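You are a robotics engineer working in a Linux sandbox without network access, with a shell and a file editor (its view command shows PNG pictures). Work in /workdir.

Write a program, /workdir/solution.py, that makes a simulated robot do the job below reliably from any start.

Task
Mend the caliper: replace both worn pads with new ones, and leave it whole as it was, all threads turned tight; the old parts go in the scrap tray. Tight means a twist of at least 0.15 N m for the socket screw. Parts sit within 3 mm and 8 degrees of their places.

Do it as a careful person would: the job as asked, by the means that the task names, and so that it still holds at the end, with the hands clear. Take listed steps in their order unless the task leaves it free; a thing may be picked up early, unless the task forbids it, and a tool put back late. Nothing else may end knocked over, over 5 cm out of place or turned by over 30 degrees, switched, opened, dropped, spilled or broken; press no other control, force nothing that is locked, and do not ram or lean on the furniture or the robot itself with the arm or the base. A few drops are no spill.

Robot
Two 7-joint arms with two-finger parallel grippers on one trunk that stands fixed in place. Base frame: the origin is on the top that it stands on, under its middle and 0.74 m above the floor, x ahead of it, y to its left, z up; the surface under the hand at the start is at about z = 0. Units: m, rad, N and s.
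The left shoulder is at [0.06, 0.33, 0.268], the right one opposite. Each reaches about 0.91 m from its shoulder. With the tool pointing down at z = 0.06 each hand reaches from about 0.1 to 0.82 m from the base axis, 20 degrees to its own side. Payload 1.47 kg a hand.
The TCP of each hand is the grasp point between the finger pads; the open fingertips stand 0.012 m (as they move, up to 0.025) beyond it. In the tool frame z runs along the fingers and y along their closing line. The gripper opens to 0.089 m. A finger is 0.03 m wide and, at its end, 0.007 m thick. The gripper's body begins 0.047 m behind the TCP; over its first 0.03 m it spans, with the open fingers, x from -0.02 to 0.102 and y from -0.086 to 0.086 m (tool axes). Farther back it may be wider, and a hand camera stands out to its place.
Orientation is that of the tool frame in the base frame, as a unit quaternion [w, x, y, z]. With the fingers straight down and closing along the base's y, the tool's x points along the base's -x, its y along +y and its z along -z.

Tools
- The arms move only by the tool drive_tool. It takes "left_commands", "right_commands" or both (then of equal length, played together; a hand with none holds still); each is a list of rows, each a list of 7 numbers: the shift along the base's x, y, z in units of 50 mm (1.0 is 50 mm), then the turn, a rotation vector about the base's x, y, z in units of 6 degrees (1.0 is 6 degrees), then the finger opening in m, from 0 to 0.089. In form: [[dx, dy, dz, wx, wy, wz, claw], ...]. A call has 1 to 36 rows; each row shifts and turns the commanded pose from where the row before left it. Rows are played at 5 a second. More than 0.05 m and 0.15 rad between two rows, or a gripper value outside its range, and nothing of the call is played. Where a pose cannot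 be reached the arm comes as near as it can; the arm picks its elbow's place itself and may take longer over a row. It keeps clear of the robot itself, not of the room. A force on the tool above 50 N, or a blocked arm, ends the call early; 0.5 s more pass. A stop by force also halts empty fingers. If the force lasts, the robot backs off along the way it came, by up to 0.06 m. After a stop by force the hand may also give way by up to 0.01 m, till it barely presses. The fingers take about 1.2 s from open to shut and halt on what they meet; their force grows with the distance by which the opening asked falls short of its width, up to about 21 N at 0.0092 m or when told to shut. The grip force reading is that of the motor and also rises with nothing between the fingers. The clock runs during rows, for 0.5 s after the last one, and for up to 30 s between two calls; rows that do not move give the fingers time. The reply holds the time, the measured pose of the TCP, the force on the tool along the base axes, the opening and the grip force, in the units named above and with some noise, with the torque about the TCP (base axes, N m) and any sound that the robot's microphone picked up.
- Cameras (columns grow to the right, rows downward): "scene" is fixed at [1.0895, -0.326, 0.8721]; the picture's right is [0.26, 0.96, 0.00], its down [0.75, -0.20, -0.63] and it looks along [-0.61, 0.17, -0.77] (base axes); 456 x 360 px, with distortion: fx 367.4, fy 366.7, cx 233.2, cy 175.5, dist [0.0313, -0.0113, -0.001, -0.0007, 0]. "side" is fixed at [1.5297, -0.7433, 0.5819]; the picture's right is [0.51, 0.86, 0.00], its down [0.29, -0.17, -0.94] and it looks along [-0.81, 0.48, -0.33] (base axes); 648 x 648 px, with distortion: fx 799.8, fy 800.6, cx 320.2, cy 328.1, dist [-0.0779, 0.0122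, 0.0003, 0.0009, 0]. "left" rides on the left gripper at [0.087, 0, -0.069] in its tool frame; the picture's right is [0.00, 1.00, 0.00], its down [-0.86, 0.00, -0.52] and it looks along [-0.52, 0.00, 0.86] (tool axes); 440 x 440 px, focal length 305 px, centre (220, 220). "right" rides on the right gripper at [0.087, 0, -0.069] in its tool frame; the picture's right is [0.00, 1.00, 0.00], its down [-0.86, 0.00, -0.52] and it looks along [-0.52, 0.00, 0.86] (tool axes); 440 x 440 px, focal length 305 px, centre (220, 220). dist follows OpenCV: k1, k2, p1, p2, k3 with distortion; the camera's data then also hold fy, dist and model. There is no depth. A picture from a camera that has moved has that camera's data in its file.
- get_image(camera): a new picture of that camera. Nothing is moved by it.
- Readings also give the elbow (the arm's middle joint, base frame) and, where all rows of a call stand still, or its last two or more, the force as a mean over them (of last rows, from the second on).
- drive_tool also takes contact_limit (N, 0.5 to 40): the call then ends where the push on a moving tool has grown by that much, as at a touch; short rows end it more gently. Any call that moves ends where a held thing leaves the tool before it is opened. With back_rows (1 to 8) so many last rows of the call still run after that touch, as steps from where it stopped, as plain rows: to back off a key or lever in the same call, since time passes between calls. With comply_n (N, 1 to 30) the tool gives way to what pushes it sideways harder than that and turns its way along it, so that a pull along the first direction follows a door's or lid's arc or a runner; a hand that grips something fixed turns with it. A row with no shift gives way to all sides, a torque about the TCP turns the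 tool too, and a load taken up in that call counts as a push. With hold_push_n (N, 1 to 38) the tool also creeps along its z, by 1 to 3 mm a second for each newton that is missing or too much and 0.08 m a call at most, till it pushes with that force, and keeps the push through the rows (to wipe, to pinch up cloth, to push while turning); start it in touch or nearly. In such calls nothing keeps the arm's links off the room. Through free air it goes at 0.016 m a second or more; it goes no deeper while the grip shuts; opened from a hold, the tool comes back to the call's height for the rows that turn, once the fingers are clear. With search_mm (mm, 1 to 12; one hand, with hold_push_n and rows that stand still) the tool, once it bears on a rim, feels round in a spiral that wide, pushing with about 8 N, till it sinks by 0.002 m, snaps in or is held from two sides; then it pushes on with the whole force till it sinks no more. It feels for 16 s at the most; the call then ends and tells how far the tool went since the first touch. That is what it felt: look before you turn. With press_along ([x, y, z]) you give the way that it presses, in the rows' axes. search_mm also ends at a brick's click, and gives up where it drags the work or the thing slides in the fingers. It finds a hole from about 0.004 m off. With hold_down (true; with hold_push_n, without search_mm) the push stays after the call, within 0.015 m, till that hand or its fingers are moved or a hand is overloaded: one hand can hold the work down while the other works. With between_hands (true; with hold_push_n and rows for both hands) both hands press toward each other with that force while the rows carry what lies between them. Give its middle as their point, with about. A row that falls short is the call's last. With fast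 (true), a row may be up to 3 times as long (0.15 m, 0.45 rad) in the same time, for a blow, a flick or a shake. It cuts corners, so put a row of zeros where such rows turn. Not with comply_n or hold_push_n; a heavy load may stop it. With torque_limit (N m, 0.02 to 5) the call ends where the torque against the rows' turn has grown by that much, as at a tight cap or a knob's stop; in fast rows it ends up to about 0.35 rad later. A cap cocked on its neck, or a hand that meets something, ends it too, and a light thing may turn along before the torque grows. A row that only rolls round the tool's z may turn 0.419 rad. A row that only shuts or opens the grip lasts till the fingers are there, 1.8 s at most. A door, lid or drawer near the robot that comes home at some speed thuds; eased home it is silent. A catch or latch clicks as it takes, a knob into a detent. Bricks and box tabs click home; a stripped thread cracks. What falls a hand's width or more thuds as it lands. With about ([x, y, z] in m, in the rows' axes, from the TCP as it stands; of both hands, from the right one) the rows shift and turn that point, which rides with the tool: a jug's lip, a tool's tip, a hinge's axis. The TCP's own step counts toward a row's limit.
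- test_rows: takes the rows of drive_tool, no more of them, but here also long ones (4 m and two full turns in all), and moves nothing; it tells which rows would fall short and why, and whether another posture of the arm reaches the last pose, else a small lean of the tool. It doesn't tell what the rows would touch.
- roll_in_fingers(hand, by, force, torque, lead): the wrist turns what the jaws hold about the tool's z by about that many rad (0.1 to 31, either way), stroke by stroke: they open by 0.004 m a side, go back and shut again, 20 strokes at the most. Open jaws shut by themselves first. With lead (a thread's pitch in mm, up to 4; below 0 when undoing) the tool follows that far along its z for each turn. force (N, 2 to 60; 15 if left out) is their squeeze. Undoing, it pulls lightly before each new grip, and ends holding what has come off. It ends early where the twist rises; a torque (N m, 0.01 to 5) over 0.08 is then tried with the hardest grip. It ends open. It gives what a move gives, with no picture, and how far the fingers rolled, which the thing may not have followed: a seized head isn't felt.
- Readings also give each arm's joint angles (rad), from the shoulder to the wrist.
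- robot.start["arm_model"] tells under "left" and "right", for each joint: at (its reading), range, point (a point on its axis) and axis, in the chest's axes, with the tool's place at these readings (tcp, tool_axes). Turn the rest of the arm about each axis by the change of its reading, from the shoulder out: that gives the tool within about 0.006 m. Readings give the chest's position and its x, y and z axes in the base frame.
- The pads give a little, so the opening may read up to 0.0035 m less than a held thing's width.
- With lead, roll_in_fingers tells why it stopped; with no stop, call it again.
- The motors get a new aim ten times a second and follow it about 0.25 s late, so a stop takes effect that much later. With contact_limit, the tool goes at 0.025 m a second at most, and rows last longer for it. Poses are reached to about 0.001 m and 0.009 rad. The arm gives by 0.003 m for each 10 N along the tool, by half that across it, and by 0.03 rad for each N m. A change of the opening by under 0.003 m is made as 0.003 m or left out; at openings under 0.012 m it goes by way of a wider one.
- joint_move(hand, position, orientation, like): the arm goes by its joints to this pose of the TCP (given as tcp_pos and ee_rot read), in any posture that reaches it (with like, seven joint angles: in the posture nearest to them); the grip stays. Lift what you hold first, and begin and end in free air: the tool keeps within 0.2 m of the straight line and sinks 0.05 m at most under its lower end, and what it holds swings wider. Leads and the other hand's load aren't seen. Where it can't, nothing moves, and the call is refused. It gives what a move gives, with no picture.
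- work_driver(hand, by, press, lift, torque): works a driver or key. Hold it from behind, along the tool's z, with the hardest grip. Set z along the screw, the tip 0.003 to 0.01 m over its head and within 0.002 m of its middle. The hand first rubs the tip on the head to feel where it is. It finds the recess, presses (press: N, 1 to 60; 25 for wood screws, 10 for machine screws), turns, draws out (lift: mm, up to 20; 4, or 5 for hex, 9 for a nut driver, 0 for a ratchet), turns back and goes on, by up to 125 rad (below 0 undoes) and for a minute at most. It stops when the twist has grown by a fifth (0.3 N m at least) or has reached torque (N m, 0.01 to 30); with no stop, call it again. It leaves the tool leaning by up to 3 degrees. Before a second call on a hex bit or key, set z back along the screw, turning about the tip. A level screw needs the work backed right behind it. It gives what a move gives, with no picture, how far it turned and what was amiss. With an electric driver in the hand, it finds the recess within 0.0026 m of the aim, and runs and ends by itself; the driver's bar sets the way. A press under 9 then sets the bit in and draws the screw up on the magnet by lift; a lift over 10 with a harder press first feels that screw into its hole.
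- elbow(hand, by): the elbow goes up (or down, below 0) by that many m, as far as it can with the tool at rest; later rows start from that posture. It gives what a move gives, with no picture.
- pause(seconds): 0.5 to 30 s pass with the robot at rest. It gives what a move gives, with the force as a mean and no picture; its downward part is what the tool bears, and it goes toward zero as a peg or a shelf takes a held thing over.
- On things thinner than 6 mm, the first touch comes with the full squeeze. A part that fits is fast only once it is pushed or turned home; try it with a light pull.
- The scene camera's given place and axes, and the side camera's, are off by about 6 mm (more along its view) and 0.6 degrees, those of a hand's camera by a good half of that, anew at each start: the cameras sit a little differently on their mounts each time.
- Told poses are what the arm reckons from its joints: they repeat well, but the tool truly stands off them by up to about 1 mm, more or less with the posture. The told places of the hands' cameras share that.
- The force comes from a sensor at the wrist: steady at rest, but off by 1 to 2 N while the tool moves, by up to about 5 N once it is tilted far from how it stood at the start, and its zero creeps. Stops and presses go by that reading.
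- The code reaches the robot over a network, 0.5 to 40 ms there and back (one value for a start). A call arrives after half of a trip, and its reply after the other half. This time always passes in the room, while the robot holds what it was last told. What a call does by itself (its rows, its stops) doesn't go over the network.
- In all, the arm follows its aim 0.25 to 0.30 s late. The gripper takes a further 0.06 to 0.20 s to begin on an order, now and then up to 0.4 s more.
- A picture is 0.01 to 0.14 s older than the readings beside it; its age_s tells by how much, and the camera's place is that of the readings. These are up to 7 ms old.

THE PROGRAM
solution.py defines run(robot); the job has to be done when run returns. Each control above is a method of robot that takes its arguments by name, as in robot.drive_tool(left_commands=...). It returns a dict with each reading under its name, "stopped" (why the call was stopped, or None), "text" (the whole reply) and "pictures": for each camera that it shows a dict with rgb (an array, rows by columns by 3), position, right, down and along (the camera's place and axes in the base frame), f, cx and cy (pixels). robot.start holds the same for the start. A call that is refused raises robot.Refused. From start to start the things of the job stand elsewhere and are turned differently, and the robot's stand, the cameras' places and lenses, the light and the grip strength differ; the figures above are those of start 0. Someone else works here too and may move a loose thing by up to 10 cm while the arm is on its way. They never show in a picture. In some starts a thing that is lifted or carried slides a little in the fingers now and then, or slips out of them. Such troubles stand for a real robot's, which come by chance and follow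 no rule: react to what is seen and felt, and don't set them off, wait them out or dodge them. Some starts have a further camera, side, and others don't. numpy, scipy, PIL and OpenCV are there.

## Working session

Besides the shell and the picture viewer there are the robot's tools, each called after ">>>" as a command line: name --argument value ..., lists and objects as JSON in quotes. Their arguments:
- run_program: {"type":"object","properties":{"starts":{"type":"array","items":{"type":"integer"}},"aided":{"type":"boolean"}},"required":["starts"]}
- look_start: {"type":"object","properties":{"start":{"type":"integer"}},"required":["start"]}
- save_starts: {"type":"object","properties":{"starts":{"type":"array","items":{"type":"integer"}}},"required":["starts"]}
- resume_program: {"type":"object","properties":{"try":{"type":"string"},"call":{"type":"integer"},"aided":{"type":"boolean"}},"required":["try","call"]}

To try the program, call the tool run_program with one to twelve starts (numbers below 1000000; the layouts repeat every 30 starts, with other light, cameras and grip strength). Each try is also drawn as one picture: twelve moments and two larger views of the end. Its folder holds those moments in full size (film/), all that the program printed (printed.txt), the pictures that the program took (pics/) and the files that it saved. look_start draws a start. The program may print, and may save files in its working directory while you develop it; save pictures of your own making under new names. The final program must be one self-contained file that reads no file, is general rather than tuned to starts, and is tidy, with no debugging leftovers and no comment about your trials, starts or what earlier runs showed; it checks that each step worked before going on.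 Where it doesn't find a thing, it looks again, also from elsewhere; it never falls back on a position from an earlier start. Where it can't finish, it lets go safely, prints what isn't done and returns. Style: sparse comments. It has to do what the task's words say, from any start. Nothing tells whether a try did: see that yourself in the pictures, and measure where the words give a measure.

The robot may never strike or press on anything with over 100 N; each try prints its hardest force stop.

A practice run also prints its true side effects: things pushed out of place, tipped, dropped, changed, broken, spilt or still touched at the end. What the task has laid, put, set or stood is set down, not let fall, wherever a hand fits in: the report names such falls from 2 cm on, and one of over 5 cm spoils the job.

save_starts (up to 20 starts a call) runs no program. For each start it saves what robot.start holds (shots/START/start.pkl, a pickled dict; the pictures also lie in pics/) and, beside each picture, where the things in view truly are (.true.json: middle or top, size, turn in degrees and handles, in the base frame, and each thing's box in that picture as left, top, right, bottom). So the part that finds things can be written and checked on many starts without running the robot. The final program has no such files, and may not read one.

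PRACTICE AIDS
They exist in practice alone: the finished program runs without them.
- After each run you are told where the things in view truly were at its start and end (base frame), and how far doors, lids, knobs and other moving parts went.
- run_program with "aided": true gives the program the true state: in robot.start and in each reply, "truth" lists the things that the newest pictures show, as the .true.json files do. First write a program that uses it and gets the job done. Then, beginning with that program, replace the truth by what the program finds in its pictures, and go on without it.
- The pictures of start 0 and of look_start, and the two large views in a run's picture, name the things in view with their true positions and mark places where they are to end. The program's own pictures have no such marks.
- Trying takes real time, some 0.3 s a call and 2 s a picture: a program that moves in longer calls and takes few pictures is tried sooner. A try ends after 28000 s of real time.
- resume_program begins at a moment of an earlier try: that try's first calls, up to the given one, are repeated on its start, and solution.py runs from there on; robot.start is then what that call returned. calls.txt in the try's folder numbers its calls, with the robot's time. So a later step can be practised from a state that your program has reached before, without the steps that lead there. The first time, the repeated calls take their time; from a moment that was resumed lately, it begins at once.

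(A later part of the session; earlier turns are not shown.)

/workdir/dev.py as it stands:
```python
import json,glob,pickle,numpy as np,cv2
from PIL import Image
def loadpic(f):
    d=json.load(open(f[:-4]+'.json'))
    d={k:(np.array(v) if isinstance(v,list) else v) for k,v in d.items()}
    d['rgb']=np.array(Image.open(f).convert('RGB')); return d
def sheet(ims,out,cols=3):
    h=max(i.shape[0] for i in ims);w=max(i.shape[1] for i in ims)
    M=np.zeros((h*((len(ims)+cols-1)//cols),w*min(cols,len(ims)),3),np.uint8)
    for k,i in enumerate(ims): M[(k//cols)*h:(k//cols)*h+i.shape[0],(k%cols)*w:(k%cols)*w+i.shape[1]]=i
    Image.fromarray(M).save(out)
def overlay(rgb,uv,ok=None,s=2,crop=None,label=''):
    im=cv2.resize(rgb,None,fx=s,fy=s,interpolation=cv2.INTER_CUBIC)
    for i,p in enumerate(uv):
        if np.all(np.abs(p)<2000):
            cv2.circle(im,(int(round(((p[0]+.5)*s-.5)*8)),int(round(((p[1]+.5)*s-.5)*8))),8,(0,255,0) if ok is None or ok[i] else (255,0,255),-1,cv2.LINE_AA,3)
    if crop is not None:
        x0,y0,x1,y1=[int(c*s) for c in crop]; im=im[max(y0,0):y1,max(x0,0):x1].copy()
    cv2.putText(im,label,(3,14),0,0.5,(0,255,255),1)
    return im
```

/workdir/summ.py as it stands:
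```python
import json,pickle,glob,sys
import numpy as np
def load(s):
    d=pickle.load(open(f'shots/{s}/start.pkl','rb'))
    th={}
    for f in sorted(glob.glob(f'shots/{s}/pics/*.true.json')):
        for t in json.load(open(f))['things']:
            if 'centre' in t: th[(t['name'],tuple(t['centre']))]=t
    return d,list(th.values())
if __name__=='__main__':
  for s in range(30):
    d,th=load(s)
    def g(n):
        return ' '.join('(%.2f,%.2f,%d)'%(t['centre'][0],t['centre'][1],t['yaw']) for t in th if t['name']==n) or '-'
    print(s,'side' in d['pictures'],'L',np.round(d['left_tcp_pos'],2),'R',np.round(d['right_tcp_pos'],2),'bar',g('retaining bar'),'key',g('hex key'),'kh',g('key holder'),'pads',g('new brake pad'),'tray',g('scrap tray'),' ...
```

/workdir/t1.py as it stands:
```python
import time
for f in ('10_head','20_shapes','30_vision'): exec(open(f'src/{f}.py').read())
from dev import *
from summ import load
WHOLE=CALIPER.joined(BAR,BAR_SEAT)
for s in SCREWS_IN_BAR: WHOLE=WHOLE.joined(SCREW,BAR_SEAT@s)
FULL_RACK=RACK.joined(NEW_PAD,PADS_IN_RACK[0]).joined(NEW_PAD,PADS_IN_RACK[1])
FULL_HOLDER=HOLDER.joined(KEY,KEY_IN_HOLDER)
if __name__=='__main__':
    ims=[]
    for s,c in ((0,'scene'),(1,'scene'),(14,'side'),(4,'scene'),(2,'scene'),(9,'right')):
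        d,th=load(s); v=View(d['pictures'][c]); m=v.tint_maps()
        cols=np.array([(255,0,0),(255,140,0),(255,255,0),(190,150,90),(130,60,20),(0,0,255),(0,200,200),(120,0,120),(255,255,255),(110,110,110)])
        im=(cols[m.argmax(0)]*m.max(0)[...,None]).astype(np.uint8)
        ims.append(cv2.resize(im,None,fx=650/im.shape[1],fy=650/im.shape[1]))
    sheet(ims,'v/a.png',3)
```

```bash
cd /workdir && cat src/70_screws.py src/80_job.py
```

```text
# ---------------------------------------------------------------- screws

PITCH, THREAD, SOCKET = 1.25 * MM, 7.3 * MM, 4.3 * MM
HEAD_TOP, BAR_TOP = 0.128, 0.1285
TIGHT = 0.35


class Fitter(Handler):
    """Turns the screws with the key, stroke by stroke, and follows them by the depth of its tip."""

    def head(self, end):
        """The top of a screw's head when it is home."""
        return at(self.things['caliper'].pose, (0, end * 0.058, HEAD_TOP))

    def sweep(self, head, hold):
        """The widest range of the key's yaw, in whole sixths of a turn, that the arm can follow over a head."""
        step, good = rad(5), []
        for yaw in np.arange(72) * step:
            postures = [self.arm.posture(flat(*head[:2], yaw, head[2] + h) @ inv(hold), roll=2.73) for h in (0, 0.03)]
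            good.append(all(p is not None for p in postures) and self.room(postures[:1], 0.018) > 0.008)
        count, first = max((len(list(itertools.takewhile(bool, good[k:] + good[:k]))), k) for k in range(72))
        middle, half = (first + (count - 1) / 2) * step, np.clip((count - 1) // 12, 0, 5) * np.pi / 6
        return middle - half, middle + half

    def take_key(self):
        key, heads = self.things['key'], [self.head(end) for end in (-1, 1)]
        choice = []
        for grip in sorted(GRIPS[KEY], key=lambda grip: grip.cost):
            if all(grip.cost <= other.cost for other in choice) and self.reaches(key.pose @ grip.tool, grip) is not None:
                span = min(np.ptp(self.sweep(head, inv(grip.tool))) for head in heads)
                choice += [grip._replace(cost=grip.cost + max(4 - span, 0))] * int(span > 1)
        if not choice:
            raise Trouble('the key cannot be worked on the screws')
        self.take(key, lambda: [(0, key.pose)], choice)

    def return_key(self):
        self.put(self.things['holder'], KEY_IN_HOLDER, 0.037, 0.005)

    def key_at(self, point, yaw):
        return flat(*point[:2], yaw, point[2]) @ inv(self.hold)

    def tip(self, tool):
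        return at(tool, self.hold[:3, 3])

    def key_yaw(self, near):
        return near + wrap(yaw_of(self.arm.aim @ self.hold) - near)

    def arc(self, point, start, end, step=0.41):
        """Steps that turn the key on its tip; they may be long only as far as the hand just rolls."""
        tool = inv(self.hold)
        step = min(step, max(0.14, 1 / max(norm(tool[:2, 3]) / (0.9 * MM), norm(tool[:2, 2]) / 0.08, 1)))
        count = max(int(np.ceil(abs(end - start) / step)), 1)
        return [(self.key_at(point, yaw), 0) for yaw in np.linspace(start, end, count + 1)[1:]]

    def press(self, steps, **options):
        """Plays steps while the key is pushed down."""
        arm = self.arm
        done = arm.play(steps, hold_push_n=5, press_along=[0, 0, -1], **options)
        arm.aim = raised(arm.aim, arm.pose[2, 3] - arm.aim[2, 3] - done * 1.5 * MM)
        self.check_hold()

    def hop(self, point, height):
        """Lifts the key's tip to height and takes it over to point."""
        arm = self.arm
        way = [arm.aim, raised(arm.aim, max(height - self.tip(arm.aim)[2], 0))]
        way += [self.key_at(np.r_[point[:2], z], self.key_yaw(0)) for z in (height, point[2])]
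        arm.play([step for A, B in zip(way, way[1:]) for step in arm.leg(A, B) * 2])
        self.check_move()

    def feel(self, point, gap):
        """Touches down on a point from gap above it. Gives how much higher the tip came to rest."""
        self.hop(point + Z * gap, HEAD_TOP + 0.017)
        self.press([(self.arm.aim, 0)] * 8)
        trace('felt', self.tip(self.arm.pose)[2] - point[2], self.arm.force)
        return self.tip(self.arm.pose)[2] - point[2]

    def feel_screw(self, end, rise):
        """Feels the key's length on the bar and then the rim of a screw's head. Gives how far that stands out."""
        arm, caliper = self.arm, self.things['caliper']
        longer = self.feel(at(caliper.pose, (0, end * 0.026, BAR_TOP)), 0.005)
        self.hold = inv(arm.pose) @ raised(arm.pose @ self.hold, -longer)
        return self.feel(at(caliper.pose, (0, end * 0.0525, HEAD_TOP)), rise + 0.005)

    def aim_key(self, end, first, last):
        """Brings the key over the bar near a screw and sights the key and the caliper."""
        arm, caliper = self.arm, self.things['caliper']
        spot = at(caliper.pose, (0, end * 0.026, BAR_TOP + 0.022))
        yaw = next((yaw for yaw in np.linspace(first, last, 20)
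                    if arm.posture(self.key_at(spot + Z * 0.008, yaw), roll=2.75) is not None), first)
        self.travel(self.key_at(spot, yaw))
        view = arm.view()
        self.gauge(view)
        self.locate(caliper, view)

    def draw_key(self, height):
        """Draws the key up till its tip is at height, working it loose if it binds."""
        arm = self.arm
        for wiggle in (0.05, -0.1, 0.1, -0.1, 0):
            if arm.move(raised(arm.aim, max(height - self.tip(arm.aim)[2], 0)), 0.004, contact_limit=10):
                return
            trace('BINDS', arm.force, arm.moment, self.tip(arm.pose))
            self.check_hold()
            arm.play(self.arc(self.tip(arm.aim) - Z * MM, self.key_yaw(0), self.key_yaw(0) + wiggle) * 2)
        raise Trouble('the key is stuck in a screw')

    def stroke(self, head, rise, start, end, step=0.41, **options):
        """Sets the key into a head that stands at rise and turns it. Gives the rise that its tip then tells."""
        arm = self.arm
        over = head + Z * (rise + 0.0035)
        self.draw_key(max(over[2], self.tip(arm.pose)[2] + 0.003))
        trace('  drawn', (self.tip(arm.pose) - head) * 1000, arm.force)
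        back = self.arc(self.tip(arm.aim), self.key_yaw((start + end) / 2), start)
        arm.play(back + arm.leg(back[-1][0], self.key_at(over, start)))
        self.check_move()
        self.press([(arm.aim, 0)] * 3 + self.arc(over, start, end, step), **options)
        trace('stroke', (self.tip(arm.pose) - head) * 1000 + [0, 0, 4.3], arm.force, arm.moment, arm.joints[[2, 6]], arm.stopped)
        return self.tip(arm.pose)[2] - head[2] + SOCKET

    def tighten(self, head, end):
        """Goes on turning a seated screw in small steps. True once the twist is well over what is asked."""
        arm = self.arm
        yaw, twist = self.key_yaw(end + 2.6), 0
        while twist < TIGHT and yaw > end - 0.1:
            steps = self.arc(np.r_[head[:2], self.tip(arm.aim)[2]], yaw, yaw - 0.1, 0.05)
            self.press(steps + steps[-1:] * 2)
            twist, yaw = arm.moment[2], yaw - 0.1
            trace('tighten', twist, self.tip(arm.pose)[2] - head[2] + SOCKET)
        for _ in range(8):
            if arm.moment[2] > 0.08:
                arm.play(self.arc(self.tip(arm.aim), yaw, yaw + 0.04) * 2)
                yaw += 0.04
                trace('eased', arm.moment)
        return twist >= TIGHT

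    def run_out(self, head, rise, first, last):
        """Undoes a screw till it must be free, or till the key misses. True in the first case."""
        gain = (last - first) / (2 * np.pi) * PITCH
        for _ in range(int(1.5 * THREAD / gain) + 3):
            told = self.stroke(head, min(rise, THREAD), first, last)
            if not -0.002 < told - min(rise + gain, THREAD) < 0.0027:
                break
            rise = min(told, rise + gain) if told < THREAD - 0.6 * MM else rise + gain
            if rise > THREAD + 0.6 * PITCH:
                return True
        return False

    def run_in(self, head, rise, first, last):
        """Does a screw up till it is tight, or till the key misses or the screw won't go on. True if tight."""
        gain, idle = (first - last) / (2 * np.pi) * PITCH, 0
        while idle < 2 * PITCH:
            near = rise - idle < gain + 0.6 * MM
            told = self.stroke(head, rise, first, last, 0.14 if near else 0.41, torque_limit=0.15)
            if not -0.002 - gain < told - rise < 0.0027:
                break
            idle, rise = (0, told) if told < rise - 0.3 * MM else (idle + gain, rise)
            if self.arm.stopped and (rise - idle > 0.002 or self.tighten(head, last)):
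                return rise - idle <= 0.002
        return False

    def work_screw(self, end, undo):
        """Turns a screw out till it is free of its thread, or in till it is tight."""
        rise, done = 0 if undo else THREAD + 0.002, False
        for attempt, offset in enumerate(FUMBLES * 1.3):
            slide = gap_between(inv(self.grasp.tool), self.hold)
            if not done and (attempt % 3 == 2 or slide[2] > 0.006 or abs(slide[4]) > 0.06):
                self.return_key()
                self.take_key()
            first, last = self.sweep(self.head(end), self.hold)[::1 if undo else -1]
            self.aim_key(end, *((last, first) if done else (first, last)))
            rise = self.feel_screw(end, THREAD if attempt else rise)
            if done and (rise > THREAD - 0.8 * MM if undo else rise < 0.8 * MM):
                return self.draw_key(HEAD_TOP + 0.025)
            done = (self.run_out if undo else self.run_in)(self.head(end) + offset, rise, first, last)
            self.draw_key(HEAD_TOP + 0.023)
        raise Trouble('a screw could not be turned ' + ('out' if undo else 'tight'))

# ---------------------------------------------------------------- the job

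CORNERS = np.array(list(itertools.product((-1, 1), repeat=3)))


class Job(Fitter):
    def prepare(self):
        self.survey()
        self.calibrate()
        caliper, rack, holder = (self.things[name] for name in ('caliper', 'rack', 'holder'))
        rack.shape, holder.shape = RACK, HOLDER
        self.add('key', KEY, KEY_IN_HOLDER, holder)
        self.add('bar', BAR, BAR_SEAT, caliper)
        for k in (0, 1):
            self.add(f'new pad {k + 1}', NEW_PAD, PADS_IN_RACK[k], rack)
            self.add(f'worn pad {k + 1}', WORN_PAD, PAD_SEATS[k], caliper)
            self.add(f'spring {k + 1}', SPRING, SPRING_SEATS[k], caliper)

    def free_places(self, part):
        """Places on the bench in the midst of the other things and clear of them, each with a cost."""
        centre, cell = self.things['caliper'].pose[:3, 3] * [1, 1, 0], 0.005

        def cells(points):
            return np.clip((points - centre)[..., :2] / cell + 150, 0, 299).astype(np.int32)

        prints = [cells(at(B, CORNERS * half)) for B, half in self.boxes(part)]
        free = cv2.fillConvexPoly(np.zeros((300, 300), np.uint8), cv2.convexHull(np.vstack(prints)), 1)
        free = cv2.dilate(free, np.ones((7, 7)))
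        for corners in prints + [cells(at(B, CORNERS * half)) for B, half in ROBOT]:
            cv2.fillConvexPoly(free, cv2.convexHull(corners), 0)
        gaps = cv2.distanceTransform(free, cv2.DIST_L2, 5) * cell
        spots, places = centre + grid(X, Y, 0.4, 0.02), []
        for angle in rad(np.arange(-180, 180, 30)):
            T = flat(0, 0, yaw_of(part.pose) + angle, 0.0004)
            under = cells(spots[:, None] + at(T, part.shape.edges[::4, :3]))
            gap = gaps[under[..., 1], under[..., 0]].min(1)
            costs = norm(spots - centre, axis=1) + 12 * np.maximum(0.05 - gap, 0) + 0.05 * abs(angle)
            places += [(costs[k], pose(spots[k]) @ T) for k in np.argsort(costs)[:25] if gap[k] > 0.015]
        return places

    def tray_places(self, pad):
        """Ways to rest a pad on its lower edge in the tray, tilted so far that it lies down gently."""
        tray = self.things['tray']
        others = [t.pose[:3, 3] + t.pose[:3, 2] * 0.034 for t in self.things.values() if t.base is tray]
        places = []
        for quarter, face, tilt, back in itertools.product(range(4), (0, 1), (78, 68, 56, 40), (-0.068, -0.034, 0)):
            foot = tray.pose @ flat(0, 0, quarter * np.pi / 2, 0.004) @ pose((0, back, 0))
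            middle = at(foot, Y * 0.034)
            stacked = any(norm((middle - other)[:2]) < 0.062 for other in others)
            T = foot @ pose(Z * (0.003 + 0.003 * (1 - face) + 0.01 * stacked)) @ spin(X * -rad(tilt))
            cost = (78 - tilt) / 25 + 0.5 * stacked + 0.4 * (back == -0.034)
            places.append((cost, T @ flat(0, 0, face * np.pi)))
        return places

    def set_aside(self, name):
        part = self.things[name]
        self.put(None, self.take(part, lambda: self.free_places(part)), 0.02, 0.008)

    def scrap(self, name):
        pad, tray = self.things[name], self.things['tray']
        place = self.take(pad, lambda: self.tray_places(pad), [g for g in PAD_GRIPS if g.width > 0.02])
        self.put(tray, inv(tray.pose) @ place, 0.045, 0.03)
        foot = pad.pose[:3, 3] * [1, 1, 0] + Z * 0.009
        pad.pose = pose(foot, turn(np.cross(pad.pose[:3, 2], -Z) * np.arcsin(pad.pose[2, 2])) @ pad.pose[:3, :3])

    def fit(self, name, seats, entry):
        """Puts a part into one of the seats, which are given in the caliper's frame."""
        part, caliper = self.things[name], self.things['caliper']
        for _ in range(3):
            place = self.take(part, lambda: [(0, caliper.pose @ seat) for seat in seats])
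            seat = min(seats, key=lambda seat: norm(gap_between(caliper.pose @ seat, place)))
            self.put(caliper, seat, entry)
            self.inspect(part, self.arm.view())
            miss = gap_between(seat, inv(caliper.pose) @ part.pose)
            trace('fitted', name, miss)
            if norm(miss[:3]) < 2.6 * MM and norm(miss[3:]) < rad(6):
                return
        raise Trouble(f'the {name} does not sit right')

    def fit_pad(self, k):
        taken = [t.pose[:3, 3] for t in self.things.values() if t.shape is NEW_PAD and t.base.name == 'caliper']
        caliper = self.things['caliper']
        seats = [seat @ pose(Y * -0.4 * MM) for seat in PAD_SEATS
                 if all(norm(at(caliper.pose, seat[:3, 3]) - other) > 0.02 for other in taken)]
        self.fit(f'new pad {k + 1}', seats, 0.054)

    def fit_spring(self, k):
        caliper = self.things['caliper']
        pad = min((inv(caliper.pose) @ t.pose for t in self.things.values() if t.shape is NEW_PAD),
                  key=lambda T: norm(T[:3, 3] - SPRING_SEATS[k][:3, 3]))
        x, y, _ = at(pad, Z * 0.06)
        seat = SPRING_SEATS[k].copy()
        seat[:2, 3] = x, (y + seat[1, 3]) / 2
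        self.fit(f'spring {k + 1}', [seat, seat @ spin(Z * np.pi)], 0.022)

    def steps(self):
        both = (0, 1)
        return ([('take the key', self.take_key)]
                + [(f'undo screw {k + 1}', partial(self.work_screw, 2 * k - 1, True)) for k in both]
                + [('put the key down', self.return_key), ('take off the bar', partial(self.set_aside, 'bar'))]
                + [(f'take off spring {k + 1}', partial(self.set_aside, f'spring {k + 1}')) for k in both]
                + [(f'scrap worn pad {k + 1}', partial(self.scrap, f'worn pad {k + 1}')) for k in both]
                + [(f'fit new pad {k + 1}', partial(self.fit_pad, k)) for k in both]
                + [(f'fit spring {k + 1}', partial(self.fit_spring, k)) for k in both]
                + [('fit the bar', partial(self.fit, 'bar', [BAR_SEAT, BAR_SEAT @ spin(Z * np.pi)], 0.017)),
                   ('take the key again', self.take_key)]
                + [(f'tighten screw {k + 1}', partial(self.work_screw, 2 * k - 1, False)) for k in both]
                + [('put the key back', self.return_key)])

    def withdraw(self):
        """Sets down what the hand still holds and takes the hand up, clear of the work."""
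        arm = self.arm
        with suppress(Trouble, self.robot.Refused):
            if self.held:
                arm.move(raised(arm.aim, max(0.22 - arm.aim[2, 3], 0)), 0.01, contact_limit=10)
            if self.held and self.held.shape is KEY:
                self.return_key()
            elif self.held:
                self.put(None, self.plan(self.held, self.free_places(self.held), [self.grasp])[1], 0.02, 0.008)
        if self.held:
            arm.move(raised(arm.aim, -arm.aim[2, 3]), 0.01, contact_limit=5)
            arm.grip(self.grasp.claw)
        arm.move(raised(arm.aim, max(0.24 - arm.aim[2, 3], 0)), 0.02)


def run(robot):
    job = Job(robot)
    steps = [('find the things', job.prepare)] + job.steps()
    for k, (_, step) in enumerate(steps):
        try:
            step()
        except (Trouble, robot.Refused) as trouble:
            print(f'Stopped: {trouble}. Not done: {", ".join(name for name, _ in steps[k:])}.')
            break
    else:
        print('Both pads are replaced and both screws are tight.')
    job.withdraw()
```

```bash
cd /workdir && cat build.py devtail.py e4.py e5.py ed.py; cat mock.py; cat t8.py t13.py; ls runs | tail -40
```

```text
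import sys,glob,base64,re
src=''.join(open(f).read() for f in sorted(glob.glob('src/*.py')))
if len(sys.argv)>1 and sys.argv[1]!='final':
    src+=open('devtail.py').read()
    if len(sys.argv)>2: src+='\nBLOB=%r\n'%base64.b64encode(open(sys.argv[2],'rb').read()).decode()
    src+=open(sys.argv[1]).read()
else:
    src=''.join(l for l in src.splitlines(True) if not re.match(r'\s*trace\(',l))
compile(src,'s','exec'); open('solution.py','w').write(src); print(src.count('\n'),'lines')

# ---- development only
import pickle, base64, traceback, time as _time
np.set_printoptions(precision=4, suppress=True, linewidth=200)
_LAST = {}
def trace(*a):
    out = []
    for x in a:
        if isinstance(x, np.ndarray) and x.shape == (6,): x = np.round(x * 1000, 1)
        if isinstance(x, (float, np.floating)): x = round(float(x), 4)
        if isinstance(x, str) and x.startswith('stopped in row'): x = x[:70].replace('the force on the tool changed by as m', 'TOUCH')
        out.append(x)
    print('[%d %.0fs]' % (_LAST.get('n', 0), _LAST.get('t', 0)), *out)
class Spy:
    def __init__(s, robot, extra=None):
        s._r = robot; s.Refused = robot.Refused; s.start = dict(extra or {}); s.start.update(robot.start)
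        if extra: s.start['pictures'] = extra['pictures']
    def __getattr__(s, k):
        f = getattr(s._r, k)
        def g(**kw):
            r = f(**kw); _LAST['n'] = _LAST.get('n', 0) + 1; _LAST['t'] = r.get('t', _LAST.get('t', 0))
            for t in (r.get('truth') or []) if k == 'get_image' else []:
                if 'centre' in t:
                    key = (t['name'], tuple(t['centre']), t.get('yaw'))
                    if key not in _LAST.setdefault('seen', set()):
                        _LAST['seen'].add(key); _LAST['n'] > 16 and trace('     TRUE', t['name'], t['centre'], t.get('yaw'), t.get('size'))
            ex = [l for l in r['text'].split('\n') if l and not l.startswith(('left_', 'right_', 'chest', 't:', 'left joints', 'right joints'))]
            if ex and k != 'get_image': trace('  <%s>' % k, ' | '.join(ex)[:330].replace('the force on the tool changed by as much as was asked; the commanded pose now lies on the row\'s line, as far along as the tool got', 'TOUCH'))
            return r
        return g
SHAPES = {k: v for k, v in globals().items() if isinstance(v, Shape)}
def save_state(job, tag):
    name = lambda s: next(k for k, v in SHAPES.items() if v is s)
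    st = dict(n=_LAST['n'], side=job.arm.side, mount=job.arm.mount, home=job.arm.home, claw=job.arm.claw, aim=job.arm.aim,
              things=[(t.name, name(t.shape), t.pose, t.base and t.base.name) for t in job.things.values()],
              held=job.held and job.held.name, hold=job.hold, grasp=tuple(getattr(job, 'grasp', ()) or ()), tag=tag,
              start={k: (v if k != 'pictures' else dict.fromkeys(v)) for k, v in job.robot.start.items() if k in ('arm_model', 'pictures')})
    pickle.dump(st, open('state_%03d.pkl' % _LAST['n'], 'wb')); trace('STATE', tag)
def load_state(cls, robot, blob):
    st = pickle.loads(base64.b64decode(blob)); _LAST['n'] = st['n']
    job = cls(Spy(robot, st['start'])); job.arm = a = [a for a in job.arms if a.side == st['side']][0]
    a.mount, a.home, a.claw, a.aim = st['mount'], st['home'], st['claw'], st['aim']
    for n, s, T, b in st['things']: job.add(n, SHAPES[s], T)
    for n, s, T, b in st['things']: job.things[n].base = b and job.things[b]
    job.held, job.hold = st['held'] and job.things[st['held']], st['hold']
    if st['grasp']: job.grasp = Grip(*st['grasp'])
    return job, st['tag']

def dev_run(robot, stop=99):
    if 'BLOB' in globals():
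        job, tag = load_state(Job, robot, BLOB); first = 0 if isinstance(tag, str) else tag
    else:
        job = Job(Spy(robot)); job.prepare(); first = 0; save_state(job, 0)
        for t in job.things.values(): trace(t.name, t.pose[:3, 3], np.degrees(yaw_of(t.pose)))
    try:
        for k, (name, step) in list(enumerate(job.steps()))[first:stop]:
            trace('=====', k, name); step(); job.arm.rest(); save_state(job, k + 1)
    except Exception:
        print(traceback.format_exc()); job.arm.view(); job.fixed_views()
def run(robot): dev_run(robot)
def run(robot):
    job = Job(Spy(robot))
    try:
        job.prepare(); save_state(job, 0)
        for n in ('caliper', 'leaflet', 'tray', 'holder', 'rack'): t = job.things[n]; trace('EST', n, t.pose[:3, 3], np.degrees(yaw_of(t.pose)))
        caliper, rack, pad, arm = job.things['caliper'], job.things['rack'], job.things['new pad 1'], job.arm
        job.take_key(); job.aim_key(-1, *job.sweep(job.head(-1), job.hold)); job.return_key()
        place = job.take(pad, lambda: [(0, caliper.pose @ seat) for seat in PAD_SEATS])
        job.travel(raised(place @ inv(job.hold), 0.1)); job.gauge(arm.view())
        job.put(rack, PADS_IN_RACK[0], 0.03)
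        print(' ' * 2500 + 'EXPERIMENT OK')
    except Exception:
        print(traceback.format_exc()); job.arm.rest(); job.arm.view(); job.fixed_views()
def sub(p,old,new):
    p='src/'+p if not p.startswith('./') else p
    s=open(p).read(); assert s.count(old)==1,(p,s.count(old),old); open(p,'w').write(s.replace(old,new))
def between(p,a,b,new):
    p='src/'+p; s=open(p).read(); i=s.index(a); j=s.index(b,i) if b else len(s); open(p,'w').write(s[:i]+new+s[j:])
# kinematic mock: checks planning on every layout
from lib import *
import t2, sys
class Fake:
    def __init__(s,st): s.start=st
LOG=[]
import lib
def trace(*a): pass
lib.trace=trace
def m_play(self,steps,**o):
    for T,claw in steps:
        q=self.posture(T,self.joints,3.05)
        if q is None and T[2,3]<.3: LOG.append('unreach %s'%np.round(T[:3,3],3))
        elif q is not None:
            if np.abs(q-self.joints).max()>0.7: LOG.append('jointjump %s'%np.round(q-self.joints,1))
            self.joints=q
        self.aim=self.pose=T; self.claw=claw; self.opening=max(claw,JOB.want) if claw==0 else claw
    self.stopped=None; self.t=getattr(self,'t',0)+len(steps)*.2+.5
    return True
def m_jump(self,T,q): self.aim=self.pose=T; self.joints=q; self.t=getattr(self,'t',0)+3
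Arm.play,Arm.jump,Arm.view=m_play,m_jump,lambda s:None
class M(Job):
    want=0
    def inspect(s,*a): return False
    def locate(s,*a): return False
    def gauge(s,*a,**k): pass
    def plan(s,part,places,choice=None):
        g,T=Job.plan(s,part,places,choice)
        if g:
            s.want=g.width
            LOG.append('%s w%.0f lean%.0f->%.0f tilt%.0f'%(part.name.replace(' ',''),g.width*1000,np.degrees(np.arccos(-g.tool[2,2])),np.degrees(np.arccos(-(T@g.tool)[2,2])),np.degrees(np.arccos(min(T[2,2],1)))))
        return g,T
    def feel(s,*a): Job.feel(s,*a); return 0
    def lower(s,target,entry):
        s.arm.move(target@inv(s.hold)); return 0
    def work_screw(s,end,undo):
        a,b=s.sweep(s.head(end),s.hold)[::1 if undo else -1]
        if undo: LOG.append('sweep %.0f'%np.degrees(b-a))
        s.aim_key(end,a,b); s.feel_screw(end,.007)
        s.stroke(s.head(end),0,a,b);s.stroke(s.head(end),.007,a,b); s.arm.move(raised(s.arm.aim,.03))
    def survey(s):
        for k,T in s.true.items(): s.add(k,CALIPER if k=='caliper' else FIRST_LOOKS[k][0],T)
        for arm in s.arms: arm.move(raised(arm.aim,max(.42-arm.aim[2,3],0)))
        s.arm,w=sorted(s.arms,key=lambda a:-norm(a.shoulder-s.true['caliper'][:3,3])); s.park(); s.arm=w
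    def calibrate(s): s.travel(pose(s.true['caliper'][:3,3])@flat(0,0,np.pi,.24)@DOWN)
def draw(job,tag):
    im=np.full((420,420,3),255,np.uint8); c=job.things['caliper'].pose[:3,3]
    px=lambda P:np.c_[210-(P[:,1]-c[1])*350,210-(P[:,0]-c[0])*350].astype(np.int32)
    for t in job.things.values():
        for B,h in placed(t.pose,t.shape.boxes): cv2.polylines(im,[cv2.convexHull(px(at(B,CORNERS*h)))],True,(200,0,0) if t.name[:3] in('bar','spr','wor') else (0,0,0))
    for B,h in ROBOT: cv2.polylines(im,[cv2.convexHull(px(at(B,CORNERS*h)))],True,(0,0,255))
    cv2.putText(im,str(tag),(3,14),0,.5,(0,120,0)); return im
ims=[]; ALL=[t2.truth(s)[1] for s in range(30)]
MI=np.diag([1.,-1,1,1]); ALL+=[{k:MI@T@(MI if k=='holder' else np.diag([-1.,1,1,1])) for k,T in o.items()} for o in ALL]
for s in (map(int,sys.argv[1:]) if sys.argv[1:] else range(30)):
    d,o=t2.truth(s)
    if 'caliper' not in o: print(s,'no caliper'); continue
    for k in set(FIRST_LOOKS)-set(o):
        def dist(o2): return sum(norm(o2[n][:3,3]-o[n][:3,3]) for n in o)/len(o) if all(n in o2 for n in o) and k in o2 else 9
        o2=min(ALL,key=dist); o[k]=pose(o['caliper'][:3,3]-o2['caliper'][:3,3])@o2[k]; print(' (guessed %s %.2f)'%(k,dist(o2)),end='')
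    JOB=job=M(Fake(d)); job.true=o; LOG.clear(); t0=time.time()
    try:
        job.prepare()
        for name,f in job.steps():
            if name=='fit new pad 1': ims.append(draw(job,s))
            f()
        res='OK'
    except Trouble as e:
        ims.append(draw(job,'%d fail'%s))
        if len(sys.argv)==2: raise
        res='FAIL at %s: %s'%(name,e)
    print(s,res,'%.0fs cpu'%(time.time()-t0),'|'.join(LOG),flush=True)
if ims: sheet(ims,'v/mock.png',min(5,len(ims)))
import sys; sys.argv=['x',sys.argv[1]]
try: exec(open('mock.py').read())
except Trouble as e: print(sys.argv[1],name,e)
arm=job.arm
def why(T,g):
    low=arm.posture(T)
    if low is None: return 'noIK'
    high=arm.posture(raised(T,HOVER),low)
    if high is None: return 'noIKhigh'
    hands=np.vstack([balls_at(raised(T,h),hand_balls(g.claw)) for h in (0,.008,.02,.045,HOVER)])
    links=np.vstack([arm.link_balls(j)[1] for j in (low,high)])
    r=[]
    for n,bs in [(t.name,grown(placed(t.pose,t.shape.boxes),.008*(t.name=='leaflet'))) for t in job.things.values()]+[('robot',ROBOT[:3])]:
        for w,b in (('hand',hands),('link',links)):
            c=clearance(b,bs)
            if c<0: r.append('%s/%s %.0f'%(n,w,c*1000))
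    if clearance(hands,ROBOT[3:])<0: r.append('base')
    return ' '.join(r) or 'ok j4=%.2f'%high[3]
for n in (['key'] if 'key' in name else ['new pad 1','new pad 2']):
    p=job.things[n]; print(n,np.round(p.pose[:3,3],3),'r',norm((p.pose[:3,3]-arm.shoulder)[:2]))
    if p.base and p.base.name!='caliper':
      for g in GRIPS[p.shape]: print('   w%.0f'%(g.width*1000),np.round((p.pose@g.tool)[:3,2],2),why(p.pose@g.tool,g),end=';')
      print()
from lib import *
import resource, cProfile, pstats
class B(Bench):
    def __init__(s): s.things={}
R=sys.argv[1]; fs=sorted(glob.glob('runs/%s/pics/*.png'%R)); print(fs)
views=[View(loadpic(f)) for f in fs]
b=B()
pr=cProfile.Profile(); pr.enable()
for n in FIRST_LOOKS:
    t=time.process_time(); w=time.time(); sc,T=b.first_search(n,views); print(n,round(sc,2),T[:2,3],np.degrees(yaw_of(T)),'cpu %.1f wall %.1f'%(time.process_time()-t,time.time()-w),resource.getrusage(0).ru_maxrss//1024)
    if n=='caliper': b.add(n,CALIPER,T)
pr.disable(); pstats.Stats(pr).sort_stats('tottime').print_stats(8)
004_start0
005_start0
006_start0
007_start0
007_start3
008_start0
009_start0
010_start0
011_start0
012_start0
013_start0
014_start0
015_start0
016_start0
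017_start0
018_start31
018_start32
018_start34
018_start55
019_start61
019_start62
019_start65
019_start68
019_start73
019_start76
019_start80
019_start81
019_start82
019_start88
019_start89
020_start104
020_start62
020_start67
020_start68
020_start73
020_start76
020_start80
020_start81
020_start88
020_start89
```

```bash
cd /workdir && cat lib.py; cat runs/020_start81/printed.txt | cut -c1-220 | head -40; ls runs/020_start81 runs/020_start81/pics; echo; cat runs/020_start68/printed.txt | cut -c1-220 | head -60; ls runs/020_start68/pics
```

```text
import glob,time,sys
for f in sorted(glob.glob('src/*.py')): exec(open(f).read())
exec(open('devtail.py').read())
from dev import *
from summ import load
def hview(f,mount,opening=.089):
    p=loadpic(f); tool=camera_pose(p)@inv(pose((0.088,0,-0.069))@pose(R=CAMERA_IN_TOOL[:3,:3]))
    v=View(p,mount,placed(tool,finger_boxes(opening))); v.tool=tool; return v
def show(v,items,s=3,crop=None,label=''):
    U=[];O=[]
    for sh,T in items:
        others=[b for s2,T2 in items if T2 is not T for b in placed(T2,s2.boxes)]
        _,uv,n=v.edges_of(sh,T,others)
        if len(uv): o,w=v.edge_offsets(uv,n,1.5); U.append(uv); O.append((abs(o)<.9)&(w>.3))
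    return overlay(v.rgb,np.vstack(U),np.concatenate(O),s=s,crop=crop,label=label)
def state(f):
    st=pickle.load(open(f,'rb')); st['T']={n:T for n,s,T,b in st['things']}; st['S']={n:SHAPES[s] for n,s,T,b in st['things']}; return st
[16 22s] STATE 0
[16 22s] EST caliper [ 0.283   0.4242 -0.    ] 44.9014
[16 22s] EST leaflet [0.592 0.19  0.   ] -129.0
[16 22s] EST tray [0.1451 0.1006 0.    ] 36.0
[16 22s] EST holder [0.551 0.528 0.   ] -105.0
[16 22s] EST rack [-0.079  0.885  0.   ] -105.0
[16 22s] take key 0.018 [ 0.  0. -1.] [0.5601 0.5618 0.006 ]
[19 28s] locate holder 0.9074 [ 0.5 -0.1 -0.1  1.2 -2.1 -3.5]
[19 28s] inspect key 0.8862 [-0.2  0.2  0.2  2.4  2.  -3.6]
[21 29s] locate holder 0.8502 [-0.2 -0.1 -0.2  0.8  0.1  1.5]
[21 29s] inspect key 0.8509 [ 0.3  0.9  0.3 10.1 -2.2  0.1]
[23 32s] gripped 0.0179 [ 0.   0.3  0.5 -1.3  0.4 -1.4]
[27 38s] gauge key 0.7162 [ 0.2  0.7 -0.7  0.9  2.6 -1.8] 0.0179
[29 42s] gauge key 0.7973 [ 0.2  0.7 -0.7  2.8  1.4 -2.3] 0.0179
[29 42s] locate holder 0.8407 [ 0.2  0.1 -0.1  0.3 -0.1  0.4]
[35 52s]   <drive_tool> stopped in row 23 (left hand): TOUCH
[35 52s] lowered key 0.0002 stopped in row 23 (left hand): TOUCHuc [-0.3 -0.4  0.2] [ 0.4  0.1  0.2  3.3 -1.  -1.5]
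[36 52s] locate holder 0.8081 [-0.  -0.5 -0.2  0.8  0.7 -2.5]
[38 54s] take new pad 1 0.03 [ 0.    0.34 -0.94] [0.3003 0.4069 0.0378]
[41 58s] locate rack 0.0246 [   8.     6.3    0.    -0.1   -0.3 3099.9]
[41 58s] searched rack 0.3626 [125.8   1.1   0.   -0.1   0.3 471.7]
[44 62s] searched rack 0.0 [133.5  99.    0.    0.    0.  104.7]
[47 66s] searched rack 0.0373 [-134.9  -69.2    0.    -0.    -0.1 -342.5]
[50 74s] searched rack 0.0 [ 123.   123.     0.     0.     0.  2687.8]
Traceback (most recent call last):
  File "solution.py", line 1484, in run
    place = job.take(pad, lambda: [(0, caliper.pose @ seat) for seat in PAD_SEATS])
  File "solution.py", line 1011, in take
    if self.inspect(part, arm.view()):
       ~~~~~~~~~~~~^^^^^^^^^^^^^^^^^^
  File "solution.py", line 994, in inspect
    if self.locate(part.root(), view):
       ~~~~~~~~~~~^^^^^^^^^^^^^^^^^^^
  File "solution.py", line 947, in locate
    raise Trouble(f'the {thing.name} is not to be found')
<run_path>.Trouble: the rack is not to be found

runs/020_start81:
calls.txt
film
film.png
pics
printed.txt
solution.py
state_016.pkl

runs/020_start81/pics:
000_left.json
000_left.png
000_right.json
000_right.png
000_scene.json
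000_scene.png
000_side.json
000_side.png
007_left.json
007_left.png
008_scene.json
008_scene.png
009_side.json
009_side.png
012_left.json
012_left.png
014_left.json
014_left.png
016_left.json
016_left.png
019_left.json
019_left.png
023_left.json
023_left.png
025_left.json
025_left.png
032_left.json
032_left.png
035_left.json
035_left.png
043_left.json
043_left.png
049_left.json
049_left.png
053_left.json
053_left.png
056_left.json
056_left.png
061_left.json
061_left.png
064_left.json
064_left.png
065_scene.json
065_scene.png
066_side.json
066_side.png

[15 21s] STATE 0
[15 21s] EST caliper [ 0.5657 -0.142   0.    ] 134.9206
[15 21s] EST leaflet [ 0.3873 -0.466   0.    ] 141.0
[15 21s] EST tray [ 0.35 -0.03  0.  ] 78.0
[15 21s] EST holder [ 0.604 -0.426  0.   ] 150.0
[15 21s] EST rack [ 0.801 -0.361  0.   ] 165.0
[15 21s] take key 0.018 [ 0.  0. -1.] [ 0.6343 -0.4435  0.006 ]
[18 25s] locate holder 0.8894 [  3.1   3.8   0.2   0.3   0.8 -50.7]
[18 25s] inspect key 0.8537 [ 0.  -0.1  0.4 -2.7  0.9  1.7]
[20 26s] locate holder 0.8607 [ 0.   0.2 -0.7  1.2  0.7 -0.7]
[20 26s] inspect key 0.8519 [ 0.7  0.1 -0.2  1.4 -8.1 -1.9]
[22 30s] gripped 0.0179 [ 0.1 -0.2  0.7 -0.2  3.5 -4. ]
[26 38s] gauge key 0.8219 [ 0.7 -0.2 -0.2 -3.  -5.5 -1.1] 0.0179
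[28 43s] gauge key 0.9041 [-0.6 -0.2  0.3 -3.   4.2  0.3] 0.0179
[28 43s] locate holder 0.886 [-0.4 -0.   0.2 -0.2  0.2 -2.4]
[30 50s]   <drive_tool> stopped in row 23 (right hand): TOUCH
[30 50s] lowered key -0.0 stopped in row 23 (right hand): TOUCHu [-0.2  0.2  0.5] [ 0.6  0.6 -0.   2.4 -0.9  1. ]
[31 50s] locate holder 0.8182 [ 0.2  0.1  0.3 -1.3  0.6  0.6]
Traceback (most recent call last):
  File "solution.py", line 1484, in run
    place = job.take(pad, lambda: [(0, caliper.pose @ seat) for seat in PAD_SEATS])
  File "solution.py", line 1008, in take
    raise Trouble(f'no grip suits the {part.name}')
<run_path>.Trouble: no grip suits the new pad 1

000_left.json
000_left.png
000_right.json
000_right.png
000_scene.json
000_scene.png
000_side.json
000_side.png
006_right.json
006_right.png
007_scene.json
007_scene.png
008_side.json
008_side.png
010_right.json
010_right.png
013_right.json
013_right.png
015_right.json
015_right.png
017_right.json
017_right.png
021_right.json
021_right.png
023_right.json
023_right.png
031_right.json
031_right.png
034_right.json
034_right.png
038_right.json
038_right.png
042_right.json
042_right.png
043_scene.json
043_scene.png
044_side.json
044_side.png
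```

```bash
cd /workdir && cat runs/020_start67/printed.txt | cut -c1-220 | head -70; ls runs/020_start67/pics; cat t2.py | head -50; cat mont.py
```

```text
[18 23s] STATE 0
[18 23s] EST caliper [0.4952 0.2119 0.    ] 45.1574
[18 23s] EST leaflet [0.3067 0.574  0.    ] 57.0
[18 23s] EST tray [0.626  0.4646 0.    ] 75.0
[18 23s] EST holder [0.142 0.142 0.   ] 27.0
[18 23s] EST rack [ 0.32  -0.015  0.   ] -114.0
[18 23s] take key 0.018 [ 0.  0. -1.] [0.1108 0.1261 0.006 ]
[21 28s] locate holder 0.2811 [-4.6 -5.5  0.1 -0.2  1.7 11.5]
[21 28s] searched holder 0.8406 [-16.5 -11.8   0.5  -0.1  -1.4  10. ]
[21 28s] inspect key 0.9035 [-0.3  0.1  0.1  1.1  2.7  2.4]
[23 29s] locate holder 0.801 [-0.   0.2 -0.2 -0.9 -2.   1.3]
[23 29s] inspect key 0.7685 [ -0.2  -1.   -0.3 -11.3   2.   -0.4]
[25 33s] gripped 0.0179 [-0.4  0.2  0.3  0.2  0.7 -0.4]
[29 40s] gauge wide 0.625 0.8 [ -0.1  -0.3   3.    0.2 -23.7   2.2]
[29 40s] gauge key 0.8 [ -0.1  -0.3   3.   -5.  -23.2   2.2] 0.0179
[29 40s] SLID
[31 44s] gauge key 0.8286 [ 0.3 -0.  -0.2 -1.8  2.4  1.7] 0.0179
[31 44s] locate holder 0.8018 [-0.3  0.2  0.1  0.1  0.9 -5.3]
[37 53s]   <drive_tool> stopped in row 19 (left hand): TOUCH
[37 53s] lowered key 0.0027 stopped in row 19 (left hand): TOUCHuc [-0.2  0.1  0.6] [ 0.6 -0.5  2.7  1.8  0.3  1.8]
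[38 53s] locate holder 0.7312 [-0.   0.1  0.2  1.5  1.4  0.8]
[40 56s] take new pad 1 0.03 [ 0.  0. -1.] [0.4776 0.2287 0.0382]
[43 59s] locate rack 0.7605 [    0.6    12.2    -0.3    -0.8     0.1 -3135.9]
[43 59s] take new pad 1 0.03 [ 0.  0. -1.] [0.512  0.1944 0.0382]
[45 60s] locate rack 0.9205 [-0.4  0.5 -0.1 -0.2 -0.7 -0.3]
[45 60s] inspect new pad 1 0.8974 [ 0.4 -0.3 -0.  -5.  -8.   0.5]
[47 61s] locate rack 0.7983 [ 0.  -0.1  0.5 -0.9 -2.3  0.5]
[47 61s] inspect new pad 1 0.7426 [ 0.3 -0.  -0.2 -1.7 -8.6 -0.6]
[52 68s] gripped 0.03 [-0.2 -0.2  0.3 -5.4 -1.3 -0.3]
[57 74s] gauge new pad 1 0.7234 [  0.7   0.6   0.6   6.3 -15.5   2.4] 0.03
[60 77s] gauge wide 0.6237 0.6344 [-0.6 -0.   0.1  2.5  7.3 -0.4]
[60 77s] gauge new pad 1 0.6237 [ 0.5  0.2  0.2  2.2 -8.5  0.5] 0.03
[60 77s] locate rack 0.785 [  -0.4    0.4    0.2    0.4   -0.7 3139.6]
Traceback (most recent call last):
  File "solution.py", line 1486, in run
    job.put(rack, PADS_IN_RACK[0], 0.03)
    ~~~~~~~^^^^^^^^^^^^^^^^^^^^^^^^^^^^^
  File "solution.py", line 1093, in put
    self.travel(raised(target @ inv(self.hold), entry + 0.012))
    ~~~~~~~~~~~^^^^^^^^^^^^^^^^^^^^^^^^^^^^^^^^^^^^^^^^^^^^^^^^
  File "solution.py", line 773, in travel
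    raise Trouble('the arm fell short of its place')
<run_path>.Trouble: the arm fell short of its place

000_left.json
000_left.png
000_right.json
000_right.png
000_scene.json
000_scene.png
000_side.json
000_side.png
007_left.json
007_left.png
008_scene.json
008_scene.png
009_side.json
009_side.png
011_left.json
011_left.png
014_left.json
014_left.png
016_left.json
016_left.png
018_left.json
018_left.png
021_left.json
021_left.png
025_left.json
025_left.png
027_left.json
027_left.png
035_left.json
035_left.png
037_left.json
037_left.png
046_left.json
046_left.png
052_left.json
052_left.png
054_left.json
054_left.png
056_left.json
056_left.png
068_left.json
068_left.png
072_left.json
072_left.png
078_left.json
078_left.png
079_scene.json
079_scene.png
080_side.json
080_side.png
from t1 import *
def truth(s):
    d,th=load(s); o={}
    g=lambda n:[t for t in th if t['name']==n]
    F=lambda t:flat(*t['centre'][:2],rad(t['yaw']))
    for k,n in (('caliper','retaining bar'),('tray','scrap tray'),('leaflet','leaflet')):
        if g(n): o[k]=F(g(n)[0])
    if g('hex key'): o['holder']=F(g('hex key')[0])@inv(flat(-0.035,0,np.pi/2))
    p=g('new brake pad')
    if len(p)>=2:
        c=np.mean([t['centre'] for t in p],0); o['rack']=flat(c[0],c[1],rad(p[0]['yaw']))@pose((0,-0.0022,0))
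    return d,o
SH=dict(caliper=WHOLE,tray=TRAY,leaflet=LEAFLET,holder=FULL_HOLDER,rack=FULL_RACK)
def hsl(v):
    rgb = cv2.GaussianBlur(v.rgb.astype(np.float32), (0, 0), 0.8) + 2
    plain = (rgb.max(2) < 1.35 * rgb.min(2)) & (rgb.mean(2) > 60)
    rgb = rgb / np.median(rgb[plain], axis=0)
    return cv2.cvtColor(rgb.astype(np.float32),cv2.COLOR_RGB2HSV)
if __name__=='__main__':
  acc={}
  for s in range(30):
    d,o=truth(s)
    for c,p in d['pictures'].items():
        v=View(p); H=hsl(v)
        for k,T in o.items():
            sh=SH[k]; P=at(T,sh.dots); ok=~hidden(v.camera[:3,3],P,placed(T,sh.boxes)); uv=v.project(P); ok&=v.inside(uv)
            for t in set(sh.tints):
                m=ok&(sh.tints==t)
                if m.sum()>15:
                    h=H[(uv[m,1]+.5).astype(int),(uv[m,0]+.5).astype(int)].copy(); h[:,0]=(h[:,0]+60)%360-60
                    if list(TINTS)[t] not in('black','white','slate'): h=h[h[:,1]>0.3]
                    if len(h)>10: acc.setdefault((k,list(TINTS)[t]),[]).append(h)
  for k,v in acc.items():
    a=np.vstack(v); med=np.array([np.median(x,0) for x in v])
    print(k,len(v),'all',np.round(np.percentile(a,[10,25,50,75,90],axis=0).T,2).tolist(),'med',np.round(np.percentile(med,[5,50,95],axis=0).T,2).tolist())
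  for f,pts in (('runs/010_start0/pics/153_right.png',[(230,160),(230,250),(370,170),(355,280)]),('runs/010_start0/pics/157_right.png',[(220,200),(298,190)])):
    H=hsl(View(loadpic(f))); print([np.round(H[y,x],2) for x,y in pts])
import sys
from PIL import Image, ImageDraw
def mont(files,out,cols=3,scale=1.5,crop=None):
    ims=[Image.open(f).convert('RGB') for f in files]
    if crop: ims=[i.crop(crop) for i in ims]
    ims=[i.resize((int(i.width*scale),int(i.height*scale)),Image.LANCZOS) for i in ims]
    w=max(i.width for i in ims);h=max(i.height for i in ims)
    M=Image.new('RGB',(w*min(cols,len(ims)),h*((len(ims)+cols-1)//cols)))
    for i,im in enumerate(ims):
        ImageDraw.Draw(im).text((3,3),files[i].split('/')[-1],fill=(0,255,0))
        M.paste(im,((i%cols)*w,(i//cols)*h))
    M.save(out)
if __name__=='__main__':
    mont(sys.argv[4:],sys.argv[1],int(sys.argv[2]),float(sys.argv[3]))
```

```bash
cd /workdir && P=runs/020_start81/pics; python3 mont.py v/a.png 3 1 $P/000_scene.png $P/000_side.png $P/000_left.png $P/000_right.png $P/007_left.png $P/008_scene.png; cat dev.py | head -60
```

```text
import json,glob,pickle,numpy as np,cv2
from PIL import Image
def loadpic(f):
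    d=json.load(open(f[:-4]+'.json'))
    d={k:(np.array(v) if isinstance(v,list) else v) for k,v in d.items()}
    d['rgb']=np.array(Image.open(f).convert('RGB')); return d
def sheet(ims,out,cols=3):
    h=max(i.shape[0] for i in ims);w=max(i.shape[1] for i in ims)
    M=np.zeros((h*((len(ims)+cols-1)//cols),w*min(cols,len(ims)),3),np.uint8)
    for k,i in enumerate(ims): M[(k//cols)*h:(k//cols)*h+i.shape[0],(k%cols)*w:(k%cols)*w+i.shape[1]]=i
    Image.fromarray(M).save(out)
def overlay(rgb,uv,ok=None,s=2,crop=None,label=''):
    im=cv2.resize(rgb,None,fx=s,fy=s,interpolation=cv2.INTER_CUBIC)
    for i,p in enumerate(uv):
        if np.all(np.abs(p)<2000):
            cv2.circle(im,(int(round(((p[0]+.5)*s-.5)*8)),int(round(((p[1]+.5)*s-.5)*8))),8,(0,255,0) if ok is None or ok[i] else (255,0,255),-1,cv2.LINE_AA,3)
    if crop is not None:
        x0,y0,x1,y1=[int(c*s) for c in crop]; im=im[max(y0,0):y1,max(x0,0):x1].copy()
    cv2.putText(im,label,(3,14),0,0.5,(0,255,255),1)
    return im
```

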